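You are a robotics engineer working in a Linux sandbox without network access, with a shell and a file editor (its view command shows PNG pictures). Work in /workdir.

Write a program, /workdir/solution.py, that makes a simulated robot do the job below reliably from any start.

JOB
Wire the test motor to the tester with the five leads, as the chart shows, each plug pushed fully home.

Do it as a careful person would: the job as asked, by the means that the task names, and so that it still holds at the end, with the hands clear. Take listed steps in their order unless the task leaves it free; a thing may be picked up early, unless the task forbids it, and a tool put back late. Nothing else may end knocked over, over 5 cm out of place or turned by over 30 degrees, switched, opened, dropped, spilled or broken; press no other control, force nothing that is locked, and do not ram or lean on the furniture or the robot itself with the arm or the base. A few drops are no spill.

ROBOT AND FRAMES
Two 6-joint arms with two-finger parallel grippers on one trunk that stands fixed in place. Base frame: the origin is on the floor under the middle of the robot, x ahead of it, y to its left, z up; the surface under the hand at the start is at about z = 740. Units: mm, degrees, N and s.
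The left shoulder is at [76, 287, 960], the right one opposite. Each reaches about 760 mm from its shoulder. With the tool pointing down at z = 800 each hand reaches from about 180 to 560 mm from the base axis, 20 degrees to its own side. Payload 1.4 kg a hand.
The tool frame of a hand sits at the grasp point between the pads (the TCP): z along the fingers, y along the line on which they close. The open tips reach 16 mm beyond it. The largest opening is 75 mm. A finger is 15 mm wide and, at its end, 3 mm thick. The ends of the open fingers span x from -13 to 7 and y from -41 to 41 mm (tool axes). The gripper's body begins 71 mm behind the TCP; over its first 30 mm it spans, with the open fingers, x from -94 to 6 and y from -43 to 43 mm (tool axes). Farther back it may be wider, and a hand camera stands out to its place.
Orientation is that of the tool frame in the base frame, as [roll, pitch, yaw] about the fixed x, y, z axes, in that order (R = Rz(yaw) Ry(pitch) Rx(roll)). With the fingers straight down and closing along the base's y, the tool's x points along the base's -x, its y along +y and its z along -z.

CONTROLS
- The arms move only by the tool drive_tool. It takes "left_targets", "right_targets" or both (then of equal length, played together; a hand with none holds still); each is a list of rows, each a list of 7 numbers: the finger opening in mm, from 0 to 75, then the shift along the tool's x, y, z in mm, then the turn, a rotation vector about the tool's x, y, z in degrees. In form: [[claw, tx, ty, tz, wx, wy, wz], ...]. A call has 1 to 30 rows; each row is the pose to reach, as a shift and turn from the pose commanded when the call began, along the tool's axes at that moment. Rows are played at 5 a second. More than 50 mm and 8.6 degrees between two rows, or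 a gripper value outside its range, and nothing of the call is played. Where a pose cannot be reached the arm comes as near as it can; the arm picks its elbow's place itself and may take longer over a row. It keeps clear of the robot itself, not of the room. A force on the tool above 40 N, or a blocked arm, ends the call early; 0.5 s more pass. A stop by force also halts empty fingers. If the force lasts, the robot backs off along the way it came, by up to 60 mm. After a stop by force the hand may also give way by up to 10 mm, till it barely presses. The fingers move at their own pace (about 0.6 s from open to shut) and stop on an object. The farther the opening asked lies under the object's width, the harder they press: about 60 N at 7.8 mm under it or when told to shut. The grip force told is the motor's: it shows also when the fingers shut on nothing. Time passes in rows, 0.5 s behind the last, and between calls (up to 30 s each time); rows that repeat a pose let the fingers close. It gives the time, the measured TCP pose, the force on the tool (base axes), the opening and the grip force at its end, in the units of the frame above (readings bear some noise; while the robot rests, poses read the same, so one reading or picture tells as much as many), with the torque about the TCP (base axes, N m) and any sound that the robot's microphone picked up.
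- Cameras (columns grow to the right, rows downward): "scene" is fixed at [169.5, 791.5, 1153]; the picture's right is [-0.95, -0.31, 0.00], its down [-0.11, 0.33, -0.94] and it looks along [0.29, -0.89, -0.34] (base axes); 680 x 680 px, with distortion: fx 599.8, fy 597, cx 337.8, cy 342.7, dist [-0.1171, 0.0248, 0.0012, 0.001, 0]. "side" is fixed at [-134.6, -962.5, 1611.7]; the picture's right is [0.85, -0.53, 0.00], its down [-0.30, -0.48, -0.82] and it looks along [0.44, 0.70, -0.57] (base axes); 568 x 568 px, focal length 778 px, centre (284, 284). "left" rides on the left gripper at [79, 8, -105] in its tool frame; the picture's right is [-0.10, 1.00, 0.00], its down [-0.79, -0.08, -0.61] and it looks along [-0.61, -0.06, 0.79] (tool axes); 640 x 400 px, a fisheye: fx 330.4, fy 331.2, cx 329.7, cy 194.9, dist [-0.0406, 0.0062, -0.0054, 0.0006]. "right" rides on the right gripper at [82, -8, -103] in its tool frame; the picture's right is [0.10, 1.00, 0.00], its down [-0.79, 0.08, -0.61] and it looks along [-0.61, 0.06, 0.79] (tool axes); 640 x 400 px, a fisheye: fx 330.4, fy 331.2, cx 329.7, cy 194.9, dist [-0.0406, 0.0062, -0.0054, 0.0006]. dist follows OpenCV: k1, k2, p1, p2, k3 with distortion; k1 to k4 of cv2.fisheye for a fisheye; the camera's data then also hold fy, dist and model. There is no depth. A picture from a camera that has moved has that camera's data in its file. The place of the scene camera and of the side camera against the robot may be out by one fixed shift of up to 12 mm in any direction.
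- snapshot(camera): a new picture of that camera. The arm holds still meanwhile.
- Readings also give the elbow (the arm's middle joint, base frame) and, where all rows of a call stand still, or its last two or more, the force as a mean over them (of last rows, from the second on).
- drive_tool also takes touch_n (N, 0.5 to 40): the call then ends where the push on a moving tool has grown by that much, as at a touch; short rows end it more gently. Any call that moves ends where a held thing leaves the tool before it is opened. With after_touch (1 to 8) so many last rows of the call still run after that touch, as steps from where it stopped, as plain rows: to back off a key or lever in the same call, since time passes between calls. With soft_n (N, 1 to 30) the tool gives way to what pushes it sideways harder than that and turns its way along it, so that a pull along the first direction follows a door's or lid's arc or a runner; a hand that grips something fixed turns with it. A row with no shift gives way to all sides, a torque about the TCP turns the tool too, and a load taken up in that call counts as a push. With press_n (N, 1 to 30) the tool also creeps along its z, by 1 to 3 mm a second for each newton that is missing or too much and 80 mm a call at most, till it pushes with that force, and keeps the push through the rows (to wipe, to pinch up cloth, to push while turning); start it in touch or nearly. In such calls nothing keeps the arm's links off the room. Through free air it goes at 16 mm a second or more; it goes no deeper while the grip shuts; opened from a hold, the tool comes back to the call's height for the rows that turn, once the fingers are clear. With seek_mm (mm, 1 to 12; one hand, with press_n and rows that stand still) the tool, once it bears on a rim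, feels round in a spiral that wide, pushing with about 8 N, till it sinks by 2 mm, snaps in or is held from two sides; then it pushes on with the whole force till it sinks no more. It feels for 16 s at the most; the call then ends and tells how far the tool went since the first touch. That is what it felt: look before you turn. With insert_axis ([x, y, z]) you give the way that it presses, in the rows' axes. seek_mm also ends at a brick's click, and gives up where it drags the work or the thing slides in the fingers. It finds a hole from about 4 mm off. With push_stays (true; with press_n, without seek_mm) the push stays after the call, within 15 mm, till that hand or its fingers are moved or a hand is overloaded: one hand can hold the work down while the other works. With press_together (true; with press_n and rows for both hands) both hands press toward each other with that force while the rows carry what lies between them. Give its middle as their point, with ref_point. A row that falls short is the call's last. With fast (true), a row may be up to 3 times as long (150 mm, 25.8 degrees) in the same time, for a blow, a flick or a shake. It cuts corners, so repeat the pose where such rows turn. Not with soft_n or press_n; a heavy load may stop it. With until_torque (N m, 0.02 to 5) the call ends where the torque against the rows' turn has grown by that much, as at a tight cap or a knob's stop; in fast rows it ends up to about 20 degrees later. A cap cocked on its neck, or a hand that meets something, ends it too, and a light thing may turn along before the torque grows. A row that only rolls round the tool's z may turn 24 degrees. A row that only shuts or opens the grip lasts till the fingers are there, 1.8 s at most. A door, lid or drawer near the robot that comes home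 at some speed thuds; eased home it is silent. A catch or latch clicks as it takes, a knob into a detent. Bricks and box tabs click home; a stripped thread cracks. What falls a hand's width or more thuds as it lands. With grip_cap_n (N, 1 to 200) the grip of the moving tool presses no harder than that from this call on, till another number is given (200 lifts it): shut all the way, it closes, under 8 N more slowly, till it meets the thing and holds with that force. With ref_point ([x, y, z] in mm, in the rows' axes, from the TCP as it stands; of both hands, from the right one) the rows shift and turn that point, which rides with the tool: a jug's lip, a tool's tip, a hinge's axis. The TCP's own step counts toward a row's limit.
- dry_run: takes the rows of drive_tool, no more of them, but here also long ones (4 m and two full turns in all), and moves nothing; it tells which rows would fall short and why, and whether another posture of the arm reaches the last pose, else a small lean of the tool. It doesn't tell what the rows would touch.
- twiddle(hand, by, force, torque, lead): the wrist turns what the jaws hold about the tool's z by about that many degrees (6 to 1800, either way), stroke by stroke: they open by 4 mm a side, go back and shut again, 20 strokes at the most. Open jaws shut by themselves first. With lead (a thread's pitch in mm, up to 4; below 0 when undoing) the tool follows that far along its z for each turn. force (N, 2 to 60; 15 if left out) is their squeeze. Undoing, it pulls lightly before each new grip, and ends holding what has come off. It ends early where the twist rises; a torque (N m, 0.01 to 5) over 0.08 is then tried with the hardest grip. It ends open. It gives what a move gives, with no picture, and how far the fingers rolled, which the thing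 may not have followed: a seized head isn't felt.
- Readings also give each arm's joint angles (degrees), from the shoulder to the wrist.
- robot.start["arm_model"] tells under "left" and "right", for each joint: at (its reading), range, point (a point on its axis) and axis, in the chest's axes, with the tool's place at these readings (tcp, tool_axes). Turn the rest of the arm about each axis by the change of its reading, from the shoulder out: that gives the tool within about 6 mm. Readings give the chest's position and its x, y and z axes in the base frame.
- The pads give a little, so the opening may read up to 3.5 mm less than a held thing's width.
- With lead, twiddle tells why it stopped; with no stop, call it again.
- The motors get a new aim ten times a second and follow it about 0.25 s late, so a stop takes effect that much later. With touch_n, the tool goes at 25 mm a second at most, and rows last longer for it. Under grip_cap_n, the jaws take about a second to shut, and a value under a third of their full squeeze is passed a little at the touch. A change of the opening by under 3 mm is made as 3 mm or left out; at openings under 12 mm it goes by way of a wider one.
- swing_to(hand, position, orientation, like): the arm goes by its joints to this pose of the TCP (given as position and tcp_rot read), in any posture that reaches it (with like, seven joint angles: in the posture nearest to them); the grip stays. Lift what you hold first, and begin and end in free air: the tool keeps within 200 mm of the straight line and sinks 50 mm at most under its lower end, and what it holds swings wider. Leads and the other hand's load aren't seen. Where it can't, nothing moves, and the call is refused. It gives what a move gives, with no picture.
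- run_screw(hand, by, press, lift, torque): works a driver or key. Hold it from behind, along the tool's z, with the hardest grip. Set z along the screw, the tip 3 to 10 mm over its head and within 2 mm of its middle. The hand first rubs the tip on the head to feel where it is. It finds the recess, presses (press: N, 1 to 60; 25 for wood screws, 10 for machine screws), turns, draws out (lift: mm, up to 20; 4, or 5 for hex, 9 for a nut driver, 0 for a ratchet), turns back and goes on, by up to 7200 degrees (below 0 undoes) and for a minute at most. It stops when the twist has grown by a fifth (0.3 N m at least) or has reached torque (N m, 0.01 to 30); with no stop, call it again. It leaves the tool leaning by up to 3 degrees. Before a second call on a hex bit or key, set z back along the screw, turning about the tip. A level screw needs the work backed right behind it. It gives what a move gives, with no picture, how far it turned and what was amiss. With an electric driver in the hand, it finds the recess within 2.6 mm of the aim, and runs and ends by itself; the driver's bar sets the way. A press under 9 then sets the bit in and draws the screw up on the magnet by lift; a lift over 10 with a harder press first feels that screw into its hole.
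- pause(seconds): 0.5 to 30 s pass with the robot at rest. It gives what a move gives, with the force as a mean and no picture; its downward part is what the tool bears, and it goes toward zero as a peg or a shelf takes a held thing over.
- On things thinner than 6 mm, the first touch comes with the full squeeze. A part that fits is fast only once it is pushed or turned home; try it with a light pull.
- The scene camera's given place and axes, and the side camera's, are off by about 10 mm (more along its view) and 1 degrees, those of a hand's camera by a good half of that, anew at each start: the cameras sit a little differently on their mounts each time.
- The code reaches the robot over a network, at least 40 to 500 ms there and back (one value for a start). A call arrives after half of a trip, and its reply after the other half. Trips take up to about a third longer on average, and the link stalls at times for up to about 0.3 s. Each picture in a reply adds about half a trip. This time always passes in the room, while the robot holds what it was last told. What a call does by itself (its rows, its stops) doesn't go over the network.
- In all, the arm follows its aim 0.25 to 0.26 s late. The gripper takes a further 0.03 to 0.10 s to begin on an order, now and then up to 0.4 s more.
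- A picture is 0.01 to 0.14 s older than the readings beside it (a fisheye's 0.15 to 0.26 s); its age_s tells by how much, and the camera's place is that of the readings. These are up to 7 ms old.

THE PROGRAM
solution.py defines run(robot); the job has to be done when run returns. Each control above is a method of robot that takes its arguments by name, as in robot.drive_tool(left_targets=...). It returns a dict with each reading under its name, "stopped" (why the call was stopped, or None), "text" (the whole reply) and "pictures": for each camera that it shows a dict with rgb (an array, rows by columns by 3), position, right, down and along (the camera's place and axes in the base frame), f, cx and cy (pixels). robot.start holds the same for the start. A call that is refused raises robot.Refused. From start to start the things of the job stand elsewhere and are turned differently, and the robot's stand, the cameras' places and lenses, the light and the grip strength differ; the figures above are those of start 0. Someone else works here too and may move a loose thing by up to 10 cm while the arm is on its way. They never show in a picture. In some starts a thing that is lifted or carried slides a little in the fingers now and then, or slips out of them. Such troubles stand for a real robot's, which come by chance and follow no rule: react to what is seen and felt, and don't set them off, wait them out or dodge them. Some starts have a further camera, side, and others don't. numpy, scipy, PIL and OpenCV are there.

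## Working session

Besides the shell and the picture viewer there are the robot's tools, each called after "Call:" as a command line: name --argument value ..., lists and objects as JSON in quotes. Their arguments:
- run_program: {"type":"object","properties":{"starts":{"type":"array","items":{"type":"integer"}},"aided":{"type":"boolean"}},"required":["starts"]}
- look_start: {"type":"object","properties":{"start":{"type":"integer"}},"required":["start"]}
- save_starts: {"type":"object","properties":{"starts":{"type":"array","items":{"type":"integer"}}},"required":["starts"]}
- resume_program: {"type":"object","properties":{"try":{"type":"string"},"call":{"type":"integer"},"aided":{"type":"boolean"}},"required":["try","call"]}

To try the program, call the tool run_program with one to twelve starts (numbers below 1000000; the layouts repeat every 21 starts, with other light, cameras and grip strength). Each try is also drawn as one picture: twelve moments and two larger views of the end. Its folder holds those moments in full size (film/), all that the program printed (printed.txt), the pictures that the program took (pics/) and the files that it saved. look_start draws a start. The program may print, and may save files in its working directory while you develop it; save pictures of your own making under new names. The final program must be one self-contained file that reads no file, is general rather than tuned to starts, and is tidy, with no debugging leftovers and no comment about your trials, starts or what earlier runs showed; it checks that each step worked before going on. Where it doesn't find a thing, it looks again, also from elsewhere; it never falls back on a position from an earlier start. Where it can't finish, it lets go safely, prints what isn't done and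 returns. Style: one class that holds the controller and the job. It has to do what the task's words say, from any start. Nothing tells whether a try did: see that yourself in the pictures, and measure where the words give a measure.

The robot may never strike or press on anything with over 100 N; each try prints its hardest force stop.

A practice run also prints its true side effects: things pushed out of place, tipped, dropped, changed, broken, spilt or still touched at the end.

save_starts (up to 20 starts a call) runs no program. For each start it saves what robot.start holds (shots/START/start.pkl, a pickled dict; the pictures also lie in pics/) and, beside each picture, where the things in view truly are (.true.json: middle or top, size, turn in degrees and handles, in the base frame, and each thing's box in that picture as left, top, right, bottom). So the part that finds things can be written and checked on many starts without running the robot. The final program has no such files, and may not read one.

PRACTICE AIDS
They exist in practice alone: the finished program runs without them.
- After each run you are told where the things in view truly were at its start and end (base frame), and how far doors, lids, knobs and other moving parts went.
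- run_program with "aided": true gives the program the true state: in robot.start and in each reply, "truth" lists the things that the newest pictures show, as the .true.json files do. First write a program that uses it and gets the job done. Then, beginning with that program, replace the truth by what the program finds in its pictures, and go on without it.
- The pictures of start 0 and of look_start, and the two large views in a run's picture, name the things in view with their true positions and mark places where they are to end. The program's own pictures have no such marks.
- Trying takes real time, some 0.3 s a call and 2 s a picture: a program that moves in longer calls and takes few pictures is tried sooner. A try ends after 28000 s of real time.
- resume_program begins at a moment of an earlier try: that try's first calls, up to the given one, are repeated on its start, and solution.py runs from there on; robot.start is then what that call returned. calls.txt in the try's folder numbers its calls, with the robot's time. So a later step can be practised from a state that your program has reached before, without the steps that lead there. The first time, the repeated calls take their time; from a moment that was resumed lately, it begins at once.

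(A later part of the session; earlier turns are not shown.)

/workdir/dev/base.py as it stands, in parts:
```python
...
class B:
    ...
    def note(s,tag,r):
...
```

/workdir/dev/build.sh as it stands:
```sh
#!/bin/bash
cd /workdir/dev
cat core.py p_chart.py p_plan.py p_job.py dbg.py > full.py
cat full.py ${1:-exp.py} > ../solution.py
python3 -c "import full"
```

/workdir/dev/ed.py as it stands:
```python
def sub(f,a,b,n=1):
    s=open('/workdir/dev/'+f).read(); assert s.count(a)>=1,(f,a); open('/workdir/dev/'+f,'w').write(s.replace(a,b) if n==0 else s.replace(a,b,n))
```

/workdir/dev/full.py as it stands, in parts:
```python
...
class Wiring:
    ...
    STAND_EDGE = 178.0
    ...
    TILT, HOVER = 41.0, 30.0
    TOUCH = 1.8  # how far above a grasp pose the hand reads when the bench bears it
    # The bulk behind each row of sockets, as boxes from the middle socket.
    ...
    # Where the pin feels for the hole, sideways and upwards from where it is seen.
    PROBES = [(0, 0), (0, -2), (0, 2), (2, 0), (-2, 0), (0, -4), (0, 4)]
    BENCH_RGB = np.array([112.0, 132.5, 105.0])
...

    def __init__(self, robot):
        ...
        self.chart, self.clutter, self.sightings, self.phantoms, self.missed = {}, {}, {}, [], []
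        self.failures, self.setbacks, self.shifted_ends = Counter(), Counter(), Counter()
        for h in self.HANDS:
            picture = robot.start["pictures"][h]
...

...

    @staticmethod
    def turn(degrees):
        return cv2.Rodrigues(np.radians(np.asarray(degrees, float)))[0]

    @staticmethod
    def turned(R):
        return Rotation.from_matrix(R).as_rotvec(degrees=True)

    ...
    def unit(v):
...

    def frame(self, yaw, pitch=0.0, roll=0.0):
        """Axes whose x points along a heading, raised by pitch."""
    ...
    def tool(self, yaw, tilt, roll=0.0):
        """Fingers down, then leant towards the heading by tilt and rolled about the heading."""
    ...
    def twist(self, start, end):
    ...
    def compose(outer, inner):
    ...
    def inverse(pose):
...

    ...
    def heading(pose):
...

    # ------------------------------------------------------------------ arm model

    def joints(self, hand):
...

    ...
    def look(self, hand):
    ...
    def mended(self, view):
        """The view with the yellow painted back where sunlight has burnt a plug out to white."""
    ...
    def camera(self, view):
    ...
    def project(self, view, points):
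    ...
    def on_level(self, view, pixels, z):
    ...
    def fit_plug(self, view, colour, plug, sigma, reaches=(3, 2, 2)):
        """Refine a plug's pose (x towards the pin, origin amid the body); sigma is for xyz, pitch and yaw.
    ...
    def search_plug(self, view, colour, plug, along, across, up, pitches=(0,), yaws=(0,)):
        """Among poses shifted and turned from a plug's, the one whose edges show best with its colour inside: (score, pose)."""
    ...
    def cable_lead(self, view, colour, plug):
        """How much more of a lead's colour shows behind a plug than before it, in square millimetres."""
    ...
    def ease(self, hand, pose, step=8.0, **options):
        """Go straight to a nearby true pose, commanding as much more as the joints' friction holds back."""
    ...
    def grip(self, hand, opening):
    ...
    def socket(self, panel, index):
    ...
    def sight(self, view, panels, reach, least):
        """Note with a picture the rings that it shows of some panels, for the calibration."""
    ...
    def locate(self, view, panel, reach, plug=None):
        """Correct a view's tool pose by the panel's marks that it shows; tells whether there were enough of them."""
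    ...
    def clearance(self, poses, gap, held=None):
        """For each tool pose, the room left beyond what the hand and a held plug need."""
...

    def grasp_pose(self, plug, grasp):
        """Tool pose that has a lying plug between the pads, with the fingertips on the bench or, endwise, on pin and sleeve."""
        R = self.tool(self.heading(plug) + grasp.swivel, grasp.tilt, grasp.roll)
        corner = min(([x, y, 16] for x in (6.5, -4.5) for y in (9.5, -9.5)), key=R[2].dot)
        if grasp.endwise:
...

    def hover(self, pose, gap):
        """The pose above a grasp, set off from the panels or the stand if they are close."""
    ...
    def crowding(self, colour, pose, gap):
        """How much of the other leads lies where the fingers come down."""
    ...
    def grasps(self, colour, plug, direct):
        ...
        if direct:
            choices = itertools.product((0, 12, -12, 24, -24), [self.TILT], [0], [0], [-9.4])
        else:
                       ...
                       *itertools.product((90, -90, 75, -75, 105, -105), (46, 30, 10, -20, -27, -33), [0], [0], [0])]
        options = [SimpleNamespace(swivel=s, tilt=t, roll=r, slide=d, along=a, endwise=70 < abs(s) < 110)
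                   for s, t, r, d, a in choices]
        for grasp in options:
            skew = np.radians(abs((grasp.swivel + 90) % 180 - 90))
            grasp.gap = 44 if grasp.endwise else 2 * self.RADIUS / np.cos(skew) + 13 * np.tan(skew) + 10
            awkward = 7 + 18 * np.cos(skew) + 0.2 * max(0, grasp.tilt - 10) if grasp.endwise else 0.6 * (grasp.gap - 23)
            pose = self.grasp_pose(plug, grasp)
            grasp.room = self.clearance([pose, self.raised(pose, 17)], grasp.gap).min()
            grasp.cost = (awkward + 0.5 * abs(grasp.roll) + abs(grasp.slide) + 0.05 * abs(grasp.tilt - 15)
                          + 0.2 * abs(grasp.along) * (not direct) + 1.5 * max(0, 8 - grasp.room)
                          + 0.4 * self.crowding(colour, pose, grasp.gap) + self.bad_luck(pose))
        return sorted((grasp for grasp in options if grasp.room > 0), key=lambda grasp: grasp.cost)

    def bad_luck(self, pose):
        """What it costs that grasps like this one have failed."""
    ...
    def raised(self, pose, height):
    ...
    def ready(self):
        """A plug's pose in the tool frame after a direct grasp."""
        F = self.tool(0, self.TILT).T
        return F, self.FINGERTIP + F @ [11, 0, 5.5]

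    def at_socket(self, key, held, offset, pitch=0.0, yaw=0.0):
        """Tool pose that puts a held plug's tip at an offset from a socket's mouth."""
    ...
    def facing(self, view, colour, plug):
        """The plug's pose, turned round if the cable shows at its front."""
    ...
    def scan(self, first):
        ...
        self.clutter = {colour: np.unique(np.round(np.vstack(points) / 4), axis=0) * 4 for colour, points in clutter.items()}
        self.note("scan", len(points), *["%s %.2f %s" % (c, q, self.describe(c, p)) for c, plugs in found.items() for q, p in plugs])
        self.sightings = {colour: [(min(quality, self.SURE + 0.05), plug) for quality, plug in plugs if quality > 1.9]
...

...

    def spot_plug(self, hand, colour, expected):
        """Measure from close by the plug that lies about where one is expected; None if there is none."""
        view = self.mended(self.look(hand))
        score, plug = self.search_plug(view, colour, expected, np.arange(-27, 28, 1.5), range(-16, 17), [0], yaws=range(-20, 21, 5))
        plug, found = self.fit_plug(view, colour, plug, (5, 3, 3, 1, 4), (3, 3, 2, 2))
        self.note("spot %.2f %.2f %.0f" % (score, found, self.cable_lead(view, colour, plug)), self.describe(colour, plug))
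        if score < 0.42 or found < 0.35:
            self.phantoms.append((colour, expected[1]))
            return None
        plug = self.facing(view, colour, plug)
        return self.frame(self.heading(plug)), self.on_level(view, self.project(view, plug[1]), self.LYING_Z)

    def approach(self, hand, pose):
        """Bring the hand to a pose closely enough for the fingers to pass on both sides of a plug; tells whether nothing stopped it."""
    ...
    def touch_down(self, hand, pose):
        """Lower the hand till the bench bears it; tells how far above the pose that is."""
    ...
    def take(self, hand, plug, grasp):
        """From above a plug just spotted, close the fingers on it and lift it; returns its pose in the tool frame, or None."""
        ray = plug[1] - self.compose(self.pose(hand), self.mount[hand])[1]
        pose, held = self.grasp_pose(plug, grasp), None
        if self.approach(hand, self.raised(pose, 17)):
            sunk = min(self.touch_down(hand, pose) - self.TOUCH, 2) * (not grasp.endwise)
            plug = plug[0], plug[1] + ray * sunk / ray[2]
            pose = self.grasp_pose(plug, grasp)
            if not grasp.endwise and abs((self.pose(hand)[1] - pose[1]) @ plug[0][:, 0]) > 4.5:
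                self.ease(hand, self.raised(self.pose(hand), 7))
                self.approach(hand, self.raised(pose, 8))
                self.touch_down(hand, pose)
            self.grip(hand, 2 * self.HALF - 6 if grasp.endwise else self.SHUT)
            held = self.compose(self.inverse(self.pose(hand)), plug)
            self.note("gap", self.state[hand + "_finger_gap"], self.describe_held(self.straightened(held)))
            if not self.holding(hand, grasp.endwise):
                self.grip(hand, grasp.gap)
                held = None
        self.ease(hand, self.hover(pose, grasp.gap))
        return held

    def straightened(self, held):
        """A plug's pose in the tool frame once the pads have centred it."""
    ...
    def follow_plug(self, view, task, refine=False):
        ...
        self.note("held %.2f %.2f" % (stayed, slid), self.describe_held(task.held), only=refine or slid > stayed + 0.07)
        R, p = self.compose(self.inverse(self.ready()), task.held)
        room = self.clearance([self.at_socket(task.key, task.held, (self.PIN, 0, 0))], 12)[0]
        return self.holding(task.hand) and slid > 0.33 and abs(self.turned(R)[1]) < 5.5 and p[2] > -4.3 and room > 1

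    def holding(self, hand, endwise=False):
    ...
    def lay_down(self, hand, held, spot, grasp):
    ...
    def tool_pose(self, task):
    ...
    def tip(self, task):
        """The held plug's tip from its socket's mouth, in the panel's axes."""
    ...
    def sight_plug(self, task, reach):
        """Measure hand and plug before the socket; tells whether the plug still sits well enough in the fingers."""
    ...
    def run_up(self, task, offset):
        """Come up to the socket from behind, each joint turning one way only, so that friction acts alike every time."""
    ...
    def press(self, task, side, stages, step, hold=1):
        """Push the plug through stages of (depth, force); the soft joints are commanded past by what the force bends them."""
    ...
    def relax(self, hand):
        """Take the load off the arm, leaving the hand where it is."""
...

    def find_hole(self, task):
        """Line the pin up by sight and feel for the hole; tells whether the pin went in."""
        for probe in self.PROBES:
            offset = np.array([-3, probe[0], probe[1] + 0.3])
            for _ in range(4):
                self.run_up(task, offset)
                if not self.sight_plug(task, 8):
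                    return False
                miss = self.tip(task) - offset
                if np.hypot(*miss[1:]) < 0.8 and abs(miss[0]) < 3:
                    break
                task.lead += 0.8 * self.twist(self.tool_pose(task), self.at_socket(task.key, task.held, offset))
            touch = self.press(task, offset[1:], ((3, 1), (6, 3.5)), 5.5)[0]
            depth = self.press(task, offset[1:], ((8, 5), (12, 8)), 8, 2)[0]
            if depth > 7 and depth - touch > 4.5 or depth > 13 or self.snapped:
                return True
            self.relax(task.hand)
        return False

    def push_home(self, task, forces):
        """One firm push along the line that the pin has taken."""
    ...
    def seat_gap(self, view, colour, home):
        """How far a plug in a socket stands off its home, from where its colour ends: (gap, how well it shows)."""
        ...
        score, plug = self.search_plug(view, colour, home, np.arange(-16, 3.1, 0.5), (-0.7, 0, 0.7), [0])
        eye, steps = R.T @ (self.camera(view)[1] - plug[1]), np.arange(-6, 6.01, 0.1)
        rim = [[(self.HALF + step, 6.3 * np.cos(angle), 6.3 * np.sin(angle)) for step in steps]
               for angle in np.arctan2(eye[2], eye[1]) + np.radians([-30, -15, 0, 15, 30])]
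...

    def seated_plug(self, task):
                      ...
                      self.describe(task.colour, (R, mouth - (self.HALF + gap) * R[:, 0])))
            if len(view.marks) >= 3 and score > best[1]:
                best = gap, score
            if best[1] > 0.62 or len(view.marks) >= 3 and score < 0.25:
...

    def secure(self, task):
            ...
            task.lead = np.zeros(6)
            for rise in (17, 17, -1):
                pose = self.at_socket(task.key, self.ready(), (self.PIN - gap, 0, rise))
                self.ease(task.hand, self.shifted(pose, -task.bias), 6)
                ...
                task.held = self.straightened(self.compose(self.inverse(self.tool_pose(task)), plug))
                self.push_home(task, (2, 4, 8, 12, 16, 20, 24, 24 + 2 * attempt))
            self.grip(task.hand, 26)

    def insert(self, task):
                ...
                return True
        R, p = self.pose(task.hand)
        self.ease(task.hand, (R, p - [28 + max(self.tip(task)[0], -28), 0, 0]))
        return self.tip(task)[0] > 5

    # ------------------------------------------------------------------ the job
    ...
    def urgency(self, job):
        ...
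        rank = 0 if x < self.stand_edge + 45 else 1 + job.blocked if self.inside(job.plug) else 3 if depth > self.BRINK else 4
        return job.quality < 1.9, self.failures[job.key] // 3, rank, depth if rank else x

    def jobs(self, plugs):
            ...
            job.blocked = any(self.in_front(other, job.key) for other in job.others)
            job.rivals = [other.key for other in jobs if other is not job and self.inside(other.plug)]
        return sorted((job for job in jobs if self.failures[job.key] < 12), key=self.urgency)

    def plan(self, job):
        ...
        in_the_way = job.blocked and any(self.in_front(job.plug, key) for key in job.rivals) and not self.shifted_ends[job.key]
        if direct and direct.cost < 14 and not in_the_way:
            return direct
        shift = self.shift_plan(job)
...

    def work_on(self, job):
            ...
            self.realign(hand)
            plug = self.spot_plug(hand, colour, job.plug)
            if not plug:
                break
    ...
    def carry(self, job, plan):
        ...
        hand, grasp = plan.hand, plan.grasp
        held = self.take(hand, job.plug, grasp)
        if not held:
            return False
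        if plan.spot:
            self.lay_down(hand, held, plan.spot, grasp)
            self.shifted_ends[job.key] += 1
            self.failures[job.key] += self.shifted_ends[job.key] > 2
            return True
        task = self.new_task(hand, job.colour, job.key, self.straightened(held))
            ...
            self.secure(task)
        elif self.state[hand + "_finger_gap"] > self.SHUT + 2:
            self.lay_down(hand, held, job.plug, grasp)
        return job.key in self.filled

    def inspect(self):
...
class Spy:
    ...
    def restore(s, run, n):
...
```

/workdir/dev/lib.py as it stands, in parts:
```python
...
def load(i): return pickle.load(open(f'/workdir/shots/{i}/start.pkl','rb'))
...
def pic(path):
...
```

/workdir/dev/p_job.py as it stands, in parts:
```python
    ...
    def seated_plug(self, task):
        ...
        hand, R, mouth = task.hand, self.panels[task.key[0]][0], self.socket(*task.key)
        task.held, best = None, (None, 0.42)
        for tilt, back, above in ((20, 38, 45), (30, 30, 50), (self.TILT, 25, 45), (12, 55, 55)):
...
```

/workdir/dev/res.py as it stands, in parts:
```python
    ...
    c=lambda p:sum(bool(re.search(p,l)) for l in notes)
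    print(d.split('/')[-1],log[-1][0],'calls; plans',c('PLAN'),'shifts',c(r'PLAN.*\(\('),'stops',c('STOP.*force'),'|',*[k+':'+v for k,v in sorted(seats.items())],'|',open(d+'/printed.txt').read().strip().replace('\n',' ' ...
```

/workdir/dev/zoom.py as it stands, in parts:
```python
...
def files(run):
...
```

```bash
cd /workdir/dev; python3 - <<'E'
from ed import sub
J='p_job.py'
sub(J,'''    def spot_plug(self, hand, colour, expected):
        """Measure from close by the plug that lies about where one is expected; None if there is none."""
        view = self.mended(self.look(hand))
        score, plug = self.search_plug(view, colour, expected, np.arange(-27, 28, 1.5), range(-16, 17), [0], yaws=range(-20, 21, 5))
        plug, found = self.fit_plug(view, colour, plug, (5, 3, 3, 1, 4), (3, 3, 2, 2))
        self.note("spot %.2f %.2f %.0f" % (score, found, self.cable_lead(view, colour, plug)), self.describe(colour, plug))
        if score < 0.42 or found < 0.35:
            self.phantoms.append((colour, expected[1]))
            return None
        plug = self.facing(view, colour, plug)
        return self.frame(self.heading(plug)), self.on_level(view, self.project(view, plug[1]), self.LYING_Z)
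''','''    def spot_plug(self, hand, job):
        """Measure a job's plug from close by; None if it is not there. Its cable may hold one end of it up."""
        view, colour, expected = self.mended(self.look(hand)), job.colour, self.levelled(job.plug)
        score, level = self.search_plug(view, colour, expected, np.arange(-27, 28, 1.5), range(-16, 17), [0], yaws=range(-20, 21, 5))
        options = []
        for pitch in (0, 6, -6, -12) if self.failures[job.key] % 3 < 2 else (0,):
            gain, plug = self.search_plug(view, colour, (level[0], level[1] + abs(pitch) / 4 * self.UP), range(-15, 16), (-1, 0, 1),
                                          [0], [pitch], (-3, 0, 3))
            options.append((gain - 0.005 * abs(pitch), pitch, plug))
        score, pitch, plug = max(options, key=lambda option: option[0])
        plug, found = self.fit_plug(view, colour, plug, (5, 3, 3, 2 if pitch else 1, 4), (3, 3, 2, 2))
        self.note("spot %.2f %.2f %.0f" % (score, found, self.cable_lead(view, colour, plug)), self.describe(colour, plug), pitch)
        if score < 0.42 or found < 0.35:
            self.phantoms.append((colour, expected[1]))
            return None
        plug = self.facing(view, colour, plug)
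        R = self.frame(self.heading(plug), self.slope(plug) - 1.5 if pitch else 0)
        middle = self.on_level(view, self.project(view, plug[1]), self.LYING_Z + self.HALF * abs(R[2, 0]))
        return R, middle + self.misjudged[hand, job.key] * self.unit(R[:, 0] * [1, 1, 0])
''')
sub(J,'''        pose, held = self.grasp_pose(plug, grasp), None
        if self.approach(hand, self.raised(pose, 17)):
            sunk = min(self.touch_down(hand, pose) - self.TOUCH, 2) * (not grasp.endwise)
            plug = plug[0], plug[1] + ray * sunk / ray[2]
            pose = self.grasp_pose(plug, grasp)
            if not grasp.endwise and abs((self.pose(hand)[1] - pose[1]) @ plug[0][:, 0]) > 4.5:
                self.ease(hand, self.raised(self.pose(hand), 7))
                self.approach(hand, self.raised(pose, 8))
                self.touch_down(hand, pose)
            self.grip(hand, 2 * self.HALF - 6 if grasp.endwise else self.SHUT)
            held = self.compose(self.inverse(self.pose(hand)), plug)
            self.note("gap", self.state[hand + "_finger_gap"], self.describe_held(self.straightened(held)))
            if not self.holding(hand, grasp.endwise):
                self.grip(hand, grasp.gap)
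                held = None
        self.ease(hand, self.hover(pose, grasp.gap))
        return held
''','''        held, pose = None, self.grasp_pose(plug, grasp)
        for height, leeway in ((17, 2.5), (8, 3.5), (8, np.inf)):
            sunk = self.touch_down(hand, pose) - self.TOUCH if self.approach(hand, self.raised(pose, height)) else np.inf
            if sunk > 8:
                break
            if not grasp.endwise:
                plug = plug[0], plug[1] + ray * sunk / ray[2]
                pose = self.grasp_pose(plug, grasp)
            if grasp.endwise or abs((self.pose(hand)[1] - pose[1]) @ plug[0][:, 0]) < leeway:
                self.grip(hand, 2 * self.HALF - 6 if grasp.endwise else self.SHUT)
                held = self.compose(self.inverse(self.pose(hand)), plug)
                self.note("gap", self.state[hand + "_finger_gap"], self.describe_held(self.straightened(held)))
                break
            self.ease(hand, self.raised(self.pose(hand), 7))
        if held and not self.holding(hand, grasp.endwise):
            self.grip(hand, grasp.gap)
            held = None
        self.ease(hand, self.hover(pose, grasp.gap))
        return held
''')
sub(J,'''        """From above a plug just spotted, close the fingers on it and lift it; returns its pose in the tool frame, or None."""
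''','''        """From above a plug just spotted, close the fingers on it and lift it; returns its pose in the tool frame, or None.

        The height at which the fingers meet the bench tells how far along the line of sight the plug lies."""
''')
sub(J,'''        R, p = self.compose(self.inverse(self.ready()), task.held)
        room = self.clearance([self.at_socket(task.key, task.held, (self.PIN, 0, 0))], 12)[0]
        return self.holding(task.hand) and slid > 0.33 and abs(self.turned(R)[1]) < 5.5 and p[2] > -4.3 and room > 1
''','''        R, p = self.compose(self.inverse(self.ready()), task.held)
        room = self.clearance([self.at_socket(task.key, task.held, (self.PIN, 0, 0))], 12)[0]
        return self.holding(task.hand) and slid > 0.33 and abs(self.turned(R)[1]) < 5.5 and p[2] > -4.3 and room > -1
''')
sub(J,'''        for probe in self.PROBES:
            offset = np.array([-3, probe[0], probe[1] + 0.3])
            for _ in range(4):
                self.run_up(task, offset)
                if not self.sight_plug(task, 8):
                    return False
                miss = self.tip(task) - offset
                if np.hypot(*miss[1:]) < 0.8 and abs(miss[0]) < 3:
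                    break
                task.lead += 0.8 * self.twist(self.tool_pose(task), self.at_socket(task.key, task.held, offset))
            touch = self.press(task, offset[1:], ((3, 1), (6, 3.5)), 5.5)[0]
            depth = self.press(task, offset[1:], ((8, 5), (12, 8)), 8, 2)[0]
            if depth > 7 and depth - touch > 4.5 or depth > 13 or self.snapped:
                return True
            self.relax(task.hand)
        return False
''','''        probes = list(self.PROBES)
        for _ in range(len(probes) + 1):
            offset = np.array([-3, *probes[0]]) + [0, 0, 0.7]
            if not self.line_up(task, offset):
                return False
            touch = self.press(task, offset[1:], ((3, 1), (6, 3.5)), 5.5)[0]
            depth = self.press(task, offset[1:], ((8, 5), (12, 8)), 8, 2)[0]
            if depth > 7 and depth - touch > 4.5 or self.snapped:
                return True
            self.relax(task.hand)
            if depth - touch < 2.5 and abs(touch - 0.5) > 3.5:
                # The pin met the panel at another depth than it was seen at: move the plug along the line of sight.
                ray = task.held[1] - self.mount[task.hand][1]
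                task.held = task.held[0], task.held[1] - ray * (touch - 0.5) / (ray @ task.held[0][:, 0])
                self.note("held felt", self.describe_held(task.held))
            else:
                probes.append(probes.pop(0))
        return False
''')
sub(J,'''    def find_hole(self, task):
''','''    def line_up(self, task, offset):
        """Bring the pin's tip to an offset from the socket by sight; tells whether the plug still sits well in the fingers."""
        for gain, leeway in zip((0.7, 0.6, 0.5, 0.4, 0.4, 0.4, 0.4), (1, 1, 1, 1.2, 1.4, 1.7, np.inf)):
            self.run_up(task, offset)
            if not self.sight_plug(task, 8):
                return False
            if np.linalg.norm((self.tip(task) - offset) / [4, 0.8, 1.1]) < leeway:
                return True
            task.lead += gain * self.twist(self.tool_pose(task), self.at_socket(task.key, task.held, offset))

    def find_hole(self, task):
''')
sub(J,'''        eye, steps = R.T @ (self.camera(view)[1] - plug[1]), np.arange(-6, 6.01, 0.1)
''','''        for droop in (9, 15):
            hanging = self.compose(home, (self.frame(0, droop), np.array([self.HALF, 0, 0]) - self.frame(0, droop)[:, 0] * 27))
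            likeness = self.search_plug(view, colour, hanging, range(-4, 3), range(-4, 5), [0], yaws=(-8, 0, 8))[0]
            if likeness > score + 0.03:
                return self.HANGING, likeness
        eye, steps = R.T @ (self.camera(view)[1] - plug[1]), np.arange(-6, 6.01, 0.1)
''')
sub(J,'''            if len(view.marks) >= 3 and score > best[1]:
''','''            if len(view.marks) >= 3 and score > best[1] and gap > -2.5:
''')
sub(J,'''            for rise in (17, 17, -1):
''','''            for rise in (17, 17, np.interp(gap, (7, self.HANGING), (-1, -10))):
''')
sub(J,'''                self.push_home(task, (2, 4, 8, 12, 16, 20, 24, 24 + 2 * attempt))
''','''                if gap > 10:
                    self.filled.pop(task.key)
                    self.withdraw(task)
                    R, p = self.compose((self.panels[task.key[0]][0], self.socket(*task.key)), (np.eye(3), (-90, 0, -38.5)))
                    self.lay_down(task.hand, task.held, (R, p), self.grasp(0, self.TILT, along=self.BEHIND))
                    return False
                self.push_home(task, (2, 4, 8, 12, 16, 20, 24, 24 + 2 * attempt))
''')
sub(J,'''        R, p = self.pose(task.hand)
        self.ease(task.hand, (R, p - [28 + max(self.tip(task)[0], -28), 0, 0]))
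        return self.tip(task)[0] > 5
''','''        self.withdraw(task)
        return self.tip(task)[0] > 5

    def withdraw(self, task):
        R, p = self.pose(task.hand)
        self.ease(task.hand, (R, p - [28 + max(self.tip(task)[0], -28), 0, 0]))
''')
sub(J,'''            plug = self.spot_plug(hand, colour, job.plug)
''','''            plug = self.spot_plug(hand, job)
''')
sub(J,'''        elif self.state[hand + "_finger_gap"] > self.SHUT + 2:
''','''        elif self.state[hand + "_finger_gap"] > self.SHUT + 2:
            ahead = self.compose(self.inverse(self.straightened(held)), task.held)[1][0]
            self.misjudged[hand, job.key] = np.clip(0.7 * self.misjudged[hand, job.key] + 0.6 * (ahead - 1.5), -5, 5)
''')
sub(J,'''        return job.quality < 1.9, self.failures[job.key] // 3, rank, depth if rank else x
''','''        return job.quality < 1.9, self.failures[job.key] // 3, job.crowded, rank, depth if rank else x
''')
sub(J,'''            job.rivals = [''','''            job.crowded = self.crowding(job.colour, self.grasp_pose(job.plug, self.grasp(0, self.TILT, along=self.BEHIND)), 23) > 30
            job.rivals = [''')
sub(J,'''        if direct and direct.cost < 14 and not in_the_way:
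''','''        if direct and (direct.cost < 14 and not in_the_way or job.key in self.shifted_last):
''')
sub(J,'''        held = self.take(hand, job.plug, grasp)
        if not held:
''','''        held = self.take(hand, job.plug, grasp)
        self.shifted_last.discard(job.key)
        if not held:
''')
sub(J,'''            self.shifted_ends[job.key] += 1
            self.failures[job.key] += self.shifted_ends[job.key] > 2
''','''            self.shifted_last.add(job.key)
            self.shifted_ends[job.key] += 1
            self.failures[job.key] += self.shifted_ends[job.key] > 4
''')
sub(J,'''        self.note("scan",''','''        bodies = np.array([[along, across, -self.RADIUS + 3] for along in np.linspace(-22, 15, 20) for across in np.linspace(-6, 6, 7)])
        for colour, plugs in found.items():
            self.clutter[colour] = np.vstack([self.clutter[colour], *(bodies @ R.T + p for quality, (R, p) in plugs if quality > 1.9)])
        self.note("scan",''')
P='p_plan.py'
sub(P,'''        R = self.tool(self.heading(plug) + grasp.swivel, grasp.tilt, grasp.roll)
''','''        tilt, plug = grasp.tilt + self.slope(plug) * np.cos(np.radians(grasp.swivel)), self.levelled(plug)
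        R = self.tool(self.heading(plug) + grasp.swivel, tilt, grasp.roll)
''')
sub(P,'''    def grasp_pose(self, plug, grasp):
''','''    def levelled(self, plug):
        """A plug's pose if it lay flat on the bench."""
        return self.frame(self.heading(plug)), plug[1] - self.HALF * abs(plug[0][2, 0]) * self.UP

    def grasp(self, swivel, tilt, roll=0, slide=0, along=0):
        """A way to take a plug: the hand's turns, and the fingers' place across and along the plug."""
        endwise, skew = 70 < abs(swivel) < 110, np.radians(abs((swivel + 90) % 180 - 90))
        gap = 44 if endwise else 2 * self.RADIUS / np.cos(skew) + 13 * np.tan(skew) + 10
        awkward = 7 + 18 * np.cos(skew) + 0.2 * max(0, tilt - 10) if endwise else 0.6 * (gap - 23)
        return SimpleNamespace(swivel=swivel, tilt=tilt, roll=roll, slide=slide, along=along, endwise=endwise, gap=gap,
                               cost=awkward + 0.5 * abs(roll) + abs(slide) + 0.05 * abs(tilt - 15))

    def grasp_pose(self, plug, grasp):
''')
sub(P,'''[self.TILT], [0], [0], [-9.4])''','''[self.TILT], [0], [0], [self.BEHIND])''')
sub(P,'''        options = [SimpleNamespace(swivel=s, tilt=t, roll=r, slide=d, along=a, endwise=70 < abs(s) < 110)
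                   for s, t, r, d, a in choices]
        for grasp in options:
            skew = np.radians(abs((grasp.swivel + 90) % 180 - 90))
            grasp.gap = 44 if grasp.endwise else 2 * self.RADIUS / np.cos(skew) + 13 * np.tan(skew) + 10
            awkward = 7 + 18 * np.cos(skew) + 0.2 * max(0, grasp.tilt - 10) if grasp.endwise else 0.6 * (grasp.gap - 23)
            pose = self.grasp_pose(plug, grasp)
            grasp.room = self.clearance([pose, self.raised(pose, 17)], grasp.gap).min()
            grasp.cost = (awkward + 0.5 * abs(grasp.roll) + abs(grasp.slide) + 0.05 * abs(grasp.tilt - 15)
                          + 0.2 * abs(grasp.along) * (not direct) + 1.5 * max(0, 8 - grasp.room)
                          + 0.4 * self.crowding(colour, pose, grasp.gap) + self.bad_luck(pose))
''','''        options = list(itertools.starmap(self.grasp, choices))
        for grasp in options:
            pose = self.grasp_pose(plug, grasp)
            grasp.room = self.clearance([pose, self.raised(pose, 17)], grasp.gap).min()
            grasp.cost += (0.2 * abs(grasp.along) * (not direct) + 1.5 * max(0, 8 - grasp.room)
                           + 0.4 * self.crowding(colour, pose, grasp.gap) + self.bad_luck(pose))
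''')
sub(P,'F @ [11, 0, 5.5]','F @ [10.5, 0, 5.5]')
C='core.py'
sub(C,'''    TOUCH = 1.8 ''','''    BEHIND = -8.7  # where along a plug the fingers take it for plugging in
    HANGING = 14.0  # the gap of a plug that hangs in its socket by the tip
    TOUCH = 1.8 ''')
sub(C,'PROBES = [(0, 0), (0, -2), (0, 2), (2, 0), (-2, 0), (0, -4), (0, 4)]','PROBES = [(0, 0), (0, -1.5), (0, 1.5), (1.7, 0), (-1.7, 0), (0, -4), (0, 3.5)]')
sub(C,'''        self.failures, self.setbacks, self.shifted_ends = Counter(), Counter(), Counter()
''','''        self.failures, self.setbacks, self.misjudged = Counter(), Counter(), Counter()
        self.shifted_ends, self.shifted_last = Counter(), set()
''')
sub(C,'''    # ------------------------------------------------------------------ arm model
''','''    @staticmethod
    def slope(pose):
        return np.degrees(np.arcsin(pose[0][2, 0]))

    # ------------------------------------------------------------------ arm model
''')
E
./build.sh; cat > t46.py <<'E'
from off import *
from zoom import files
import full
S=pickle.load(open('../cks/seats.pkl','rb')); cur=None; n=0
for s in S:
    if not(s[0]=='029_start28' or s[1]%5==0): continue
    if s[0]!=cur:
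        cur=s[0]; log={e[0]:e for e in pickle.load(open('../runs/%s/log.pkl'%cur,'rb'))}; F=files(cur); ck=sorted(pickle.load(open('../runs/%s/ck.pkl'%cur,'rb')))
    w,_=restore(cur,max(k for k in ck if k<=s[1])); hand=log[s[1]][2]['camera']; w.state=log[s[1]-1][3]; v=w.view(hand,pic(F[s[1]][:-4]))
    w.filled[s[2]]=s[3]; w.locate(v,s[2][0],20); w.locate(v,s[2][0],5); R=w.panels[s[2][0]][0]
    g,sc=w.seat_gap(v,s[3],(R,w.socket(*s[2])-15*R[:,0])); n+=1
    if abs(g-s[7])>.5 or s[6]<.6: print(s[0],s[1:],'->',round(g,1),round(sc,2))
print(n)
E
python3 t46.py
```

```text
029_start28 (592, ('motor', 0), 'blue', 30.0, 5, 0.53, 19.5, 505.0, 778.0, 105.0) -> 14.0 0.7
029_start28 (595, ('motor', 0), 'blue', 41.0, 5, 0.51, 20.0, 505.0, 778.0, 105.0) -> 14.0 0.69
029_start28 (603, ('motor', 0), 'blue', 30.0, 5, 0.48, -1.6, 505.0, 778.0, 105.0) -> 14.0 0.71
029_start28 (606, ('motor', 0), 'blue', 41.0, 5, 0.48, -3.4, 505.0, 778.0, 105.0) -> 14.0 0.7
029_start28 (622, ('motor', 0), 'blue', 20.0, 5, 0.42, -2.4, 505.0, 778.0, 105.0) -> 14.0 0.71
029_start28 (625, ('motor', 0), 'blue', 30.0, 5, 0.42, -3.0, 505.0, 778.0, 105.0) -> 14.0 0.7
029_start28 (628, ('motor', 0), 'blue', 41.0, 5, 0.46, -4.5, 505.0, 778.0, 105.0) -> 14.0 0.68
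029_start28 (630, ('motor', 0), 'blue', 12.0, 5, 0.44, 19.0, 505.0, 778.0, 105.0) -> 14.0 0.72
029_start41 (1400, ('motor', 4), 'green', 20.0, 7, 0.15, 2.7, 414.0, 747.0, 90.0) -> 2.7 0.15
029_start41 (1520, ('motor', 1), 'brown', 20.0, 7, 0.16, 8.7, 432.0, 749.0, 75.0) -> 8.7 0.16
79
```

```bash
cd /workdir/dev; python3 - <<'E'
from ed import sub
sub('p_job.py','task.held, best = None, (None, 0.42)','task.held, best = None, (None, 0.47)')
sub('res.py',"""    print(d.split('/')[-1],log[-1][0],'calls;""","""    ch=[l for l in notes if ' chart ' in l]; ch='' if ch and '[0 3 4 2 1] [1 3 2 4 0]' in ch[-1] else 'CHART WRONG'
    print(d.split('/')[-1],ch,log[-1][0],'calls;""")
E
./build.sh; python3 t_plan.py 2 6 2>&1 | tail -5 | cut -c1-200
```

```text
2 6s [blu -253,103: l sw-90 t-33 r0 s0 c10->-170,43,62] [redB -231,-338: r sw90 t-27 r0 s0 c9->-170,-338,-83] [blu -227,-445: r sw90 t-20 r0 s0 c8->-150,-475,-87] [bro -29,-304: r sw25 t41 r12 s0 c11-
6 3s l-24/c5 r12/c5 r0/c1 r0/c1 r24/c5 xr0/c1 xr0/c1 l0/c1 r12/c3 [yel -203,313: l sw0 t15 r0 s0 c0->-210,283,102] xr-24/c5
```

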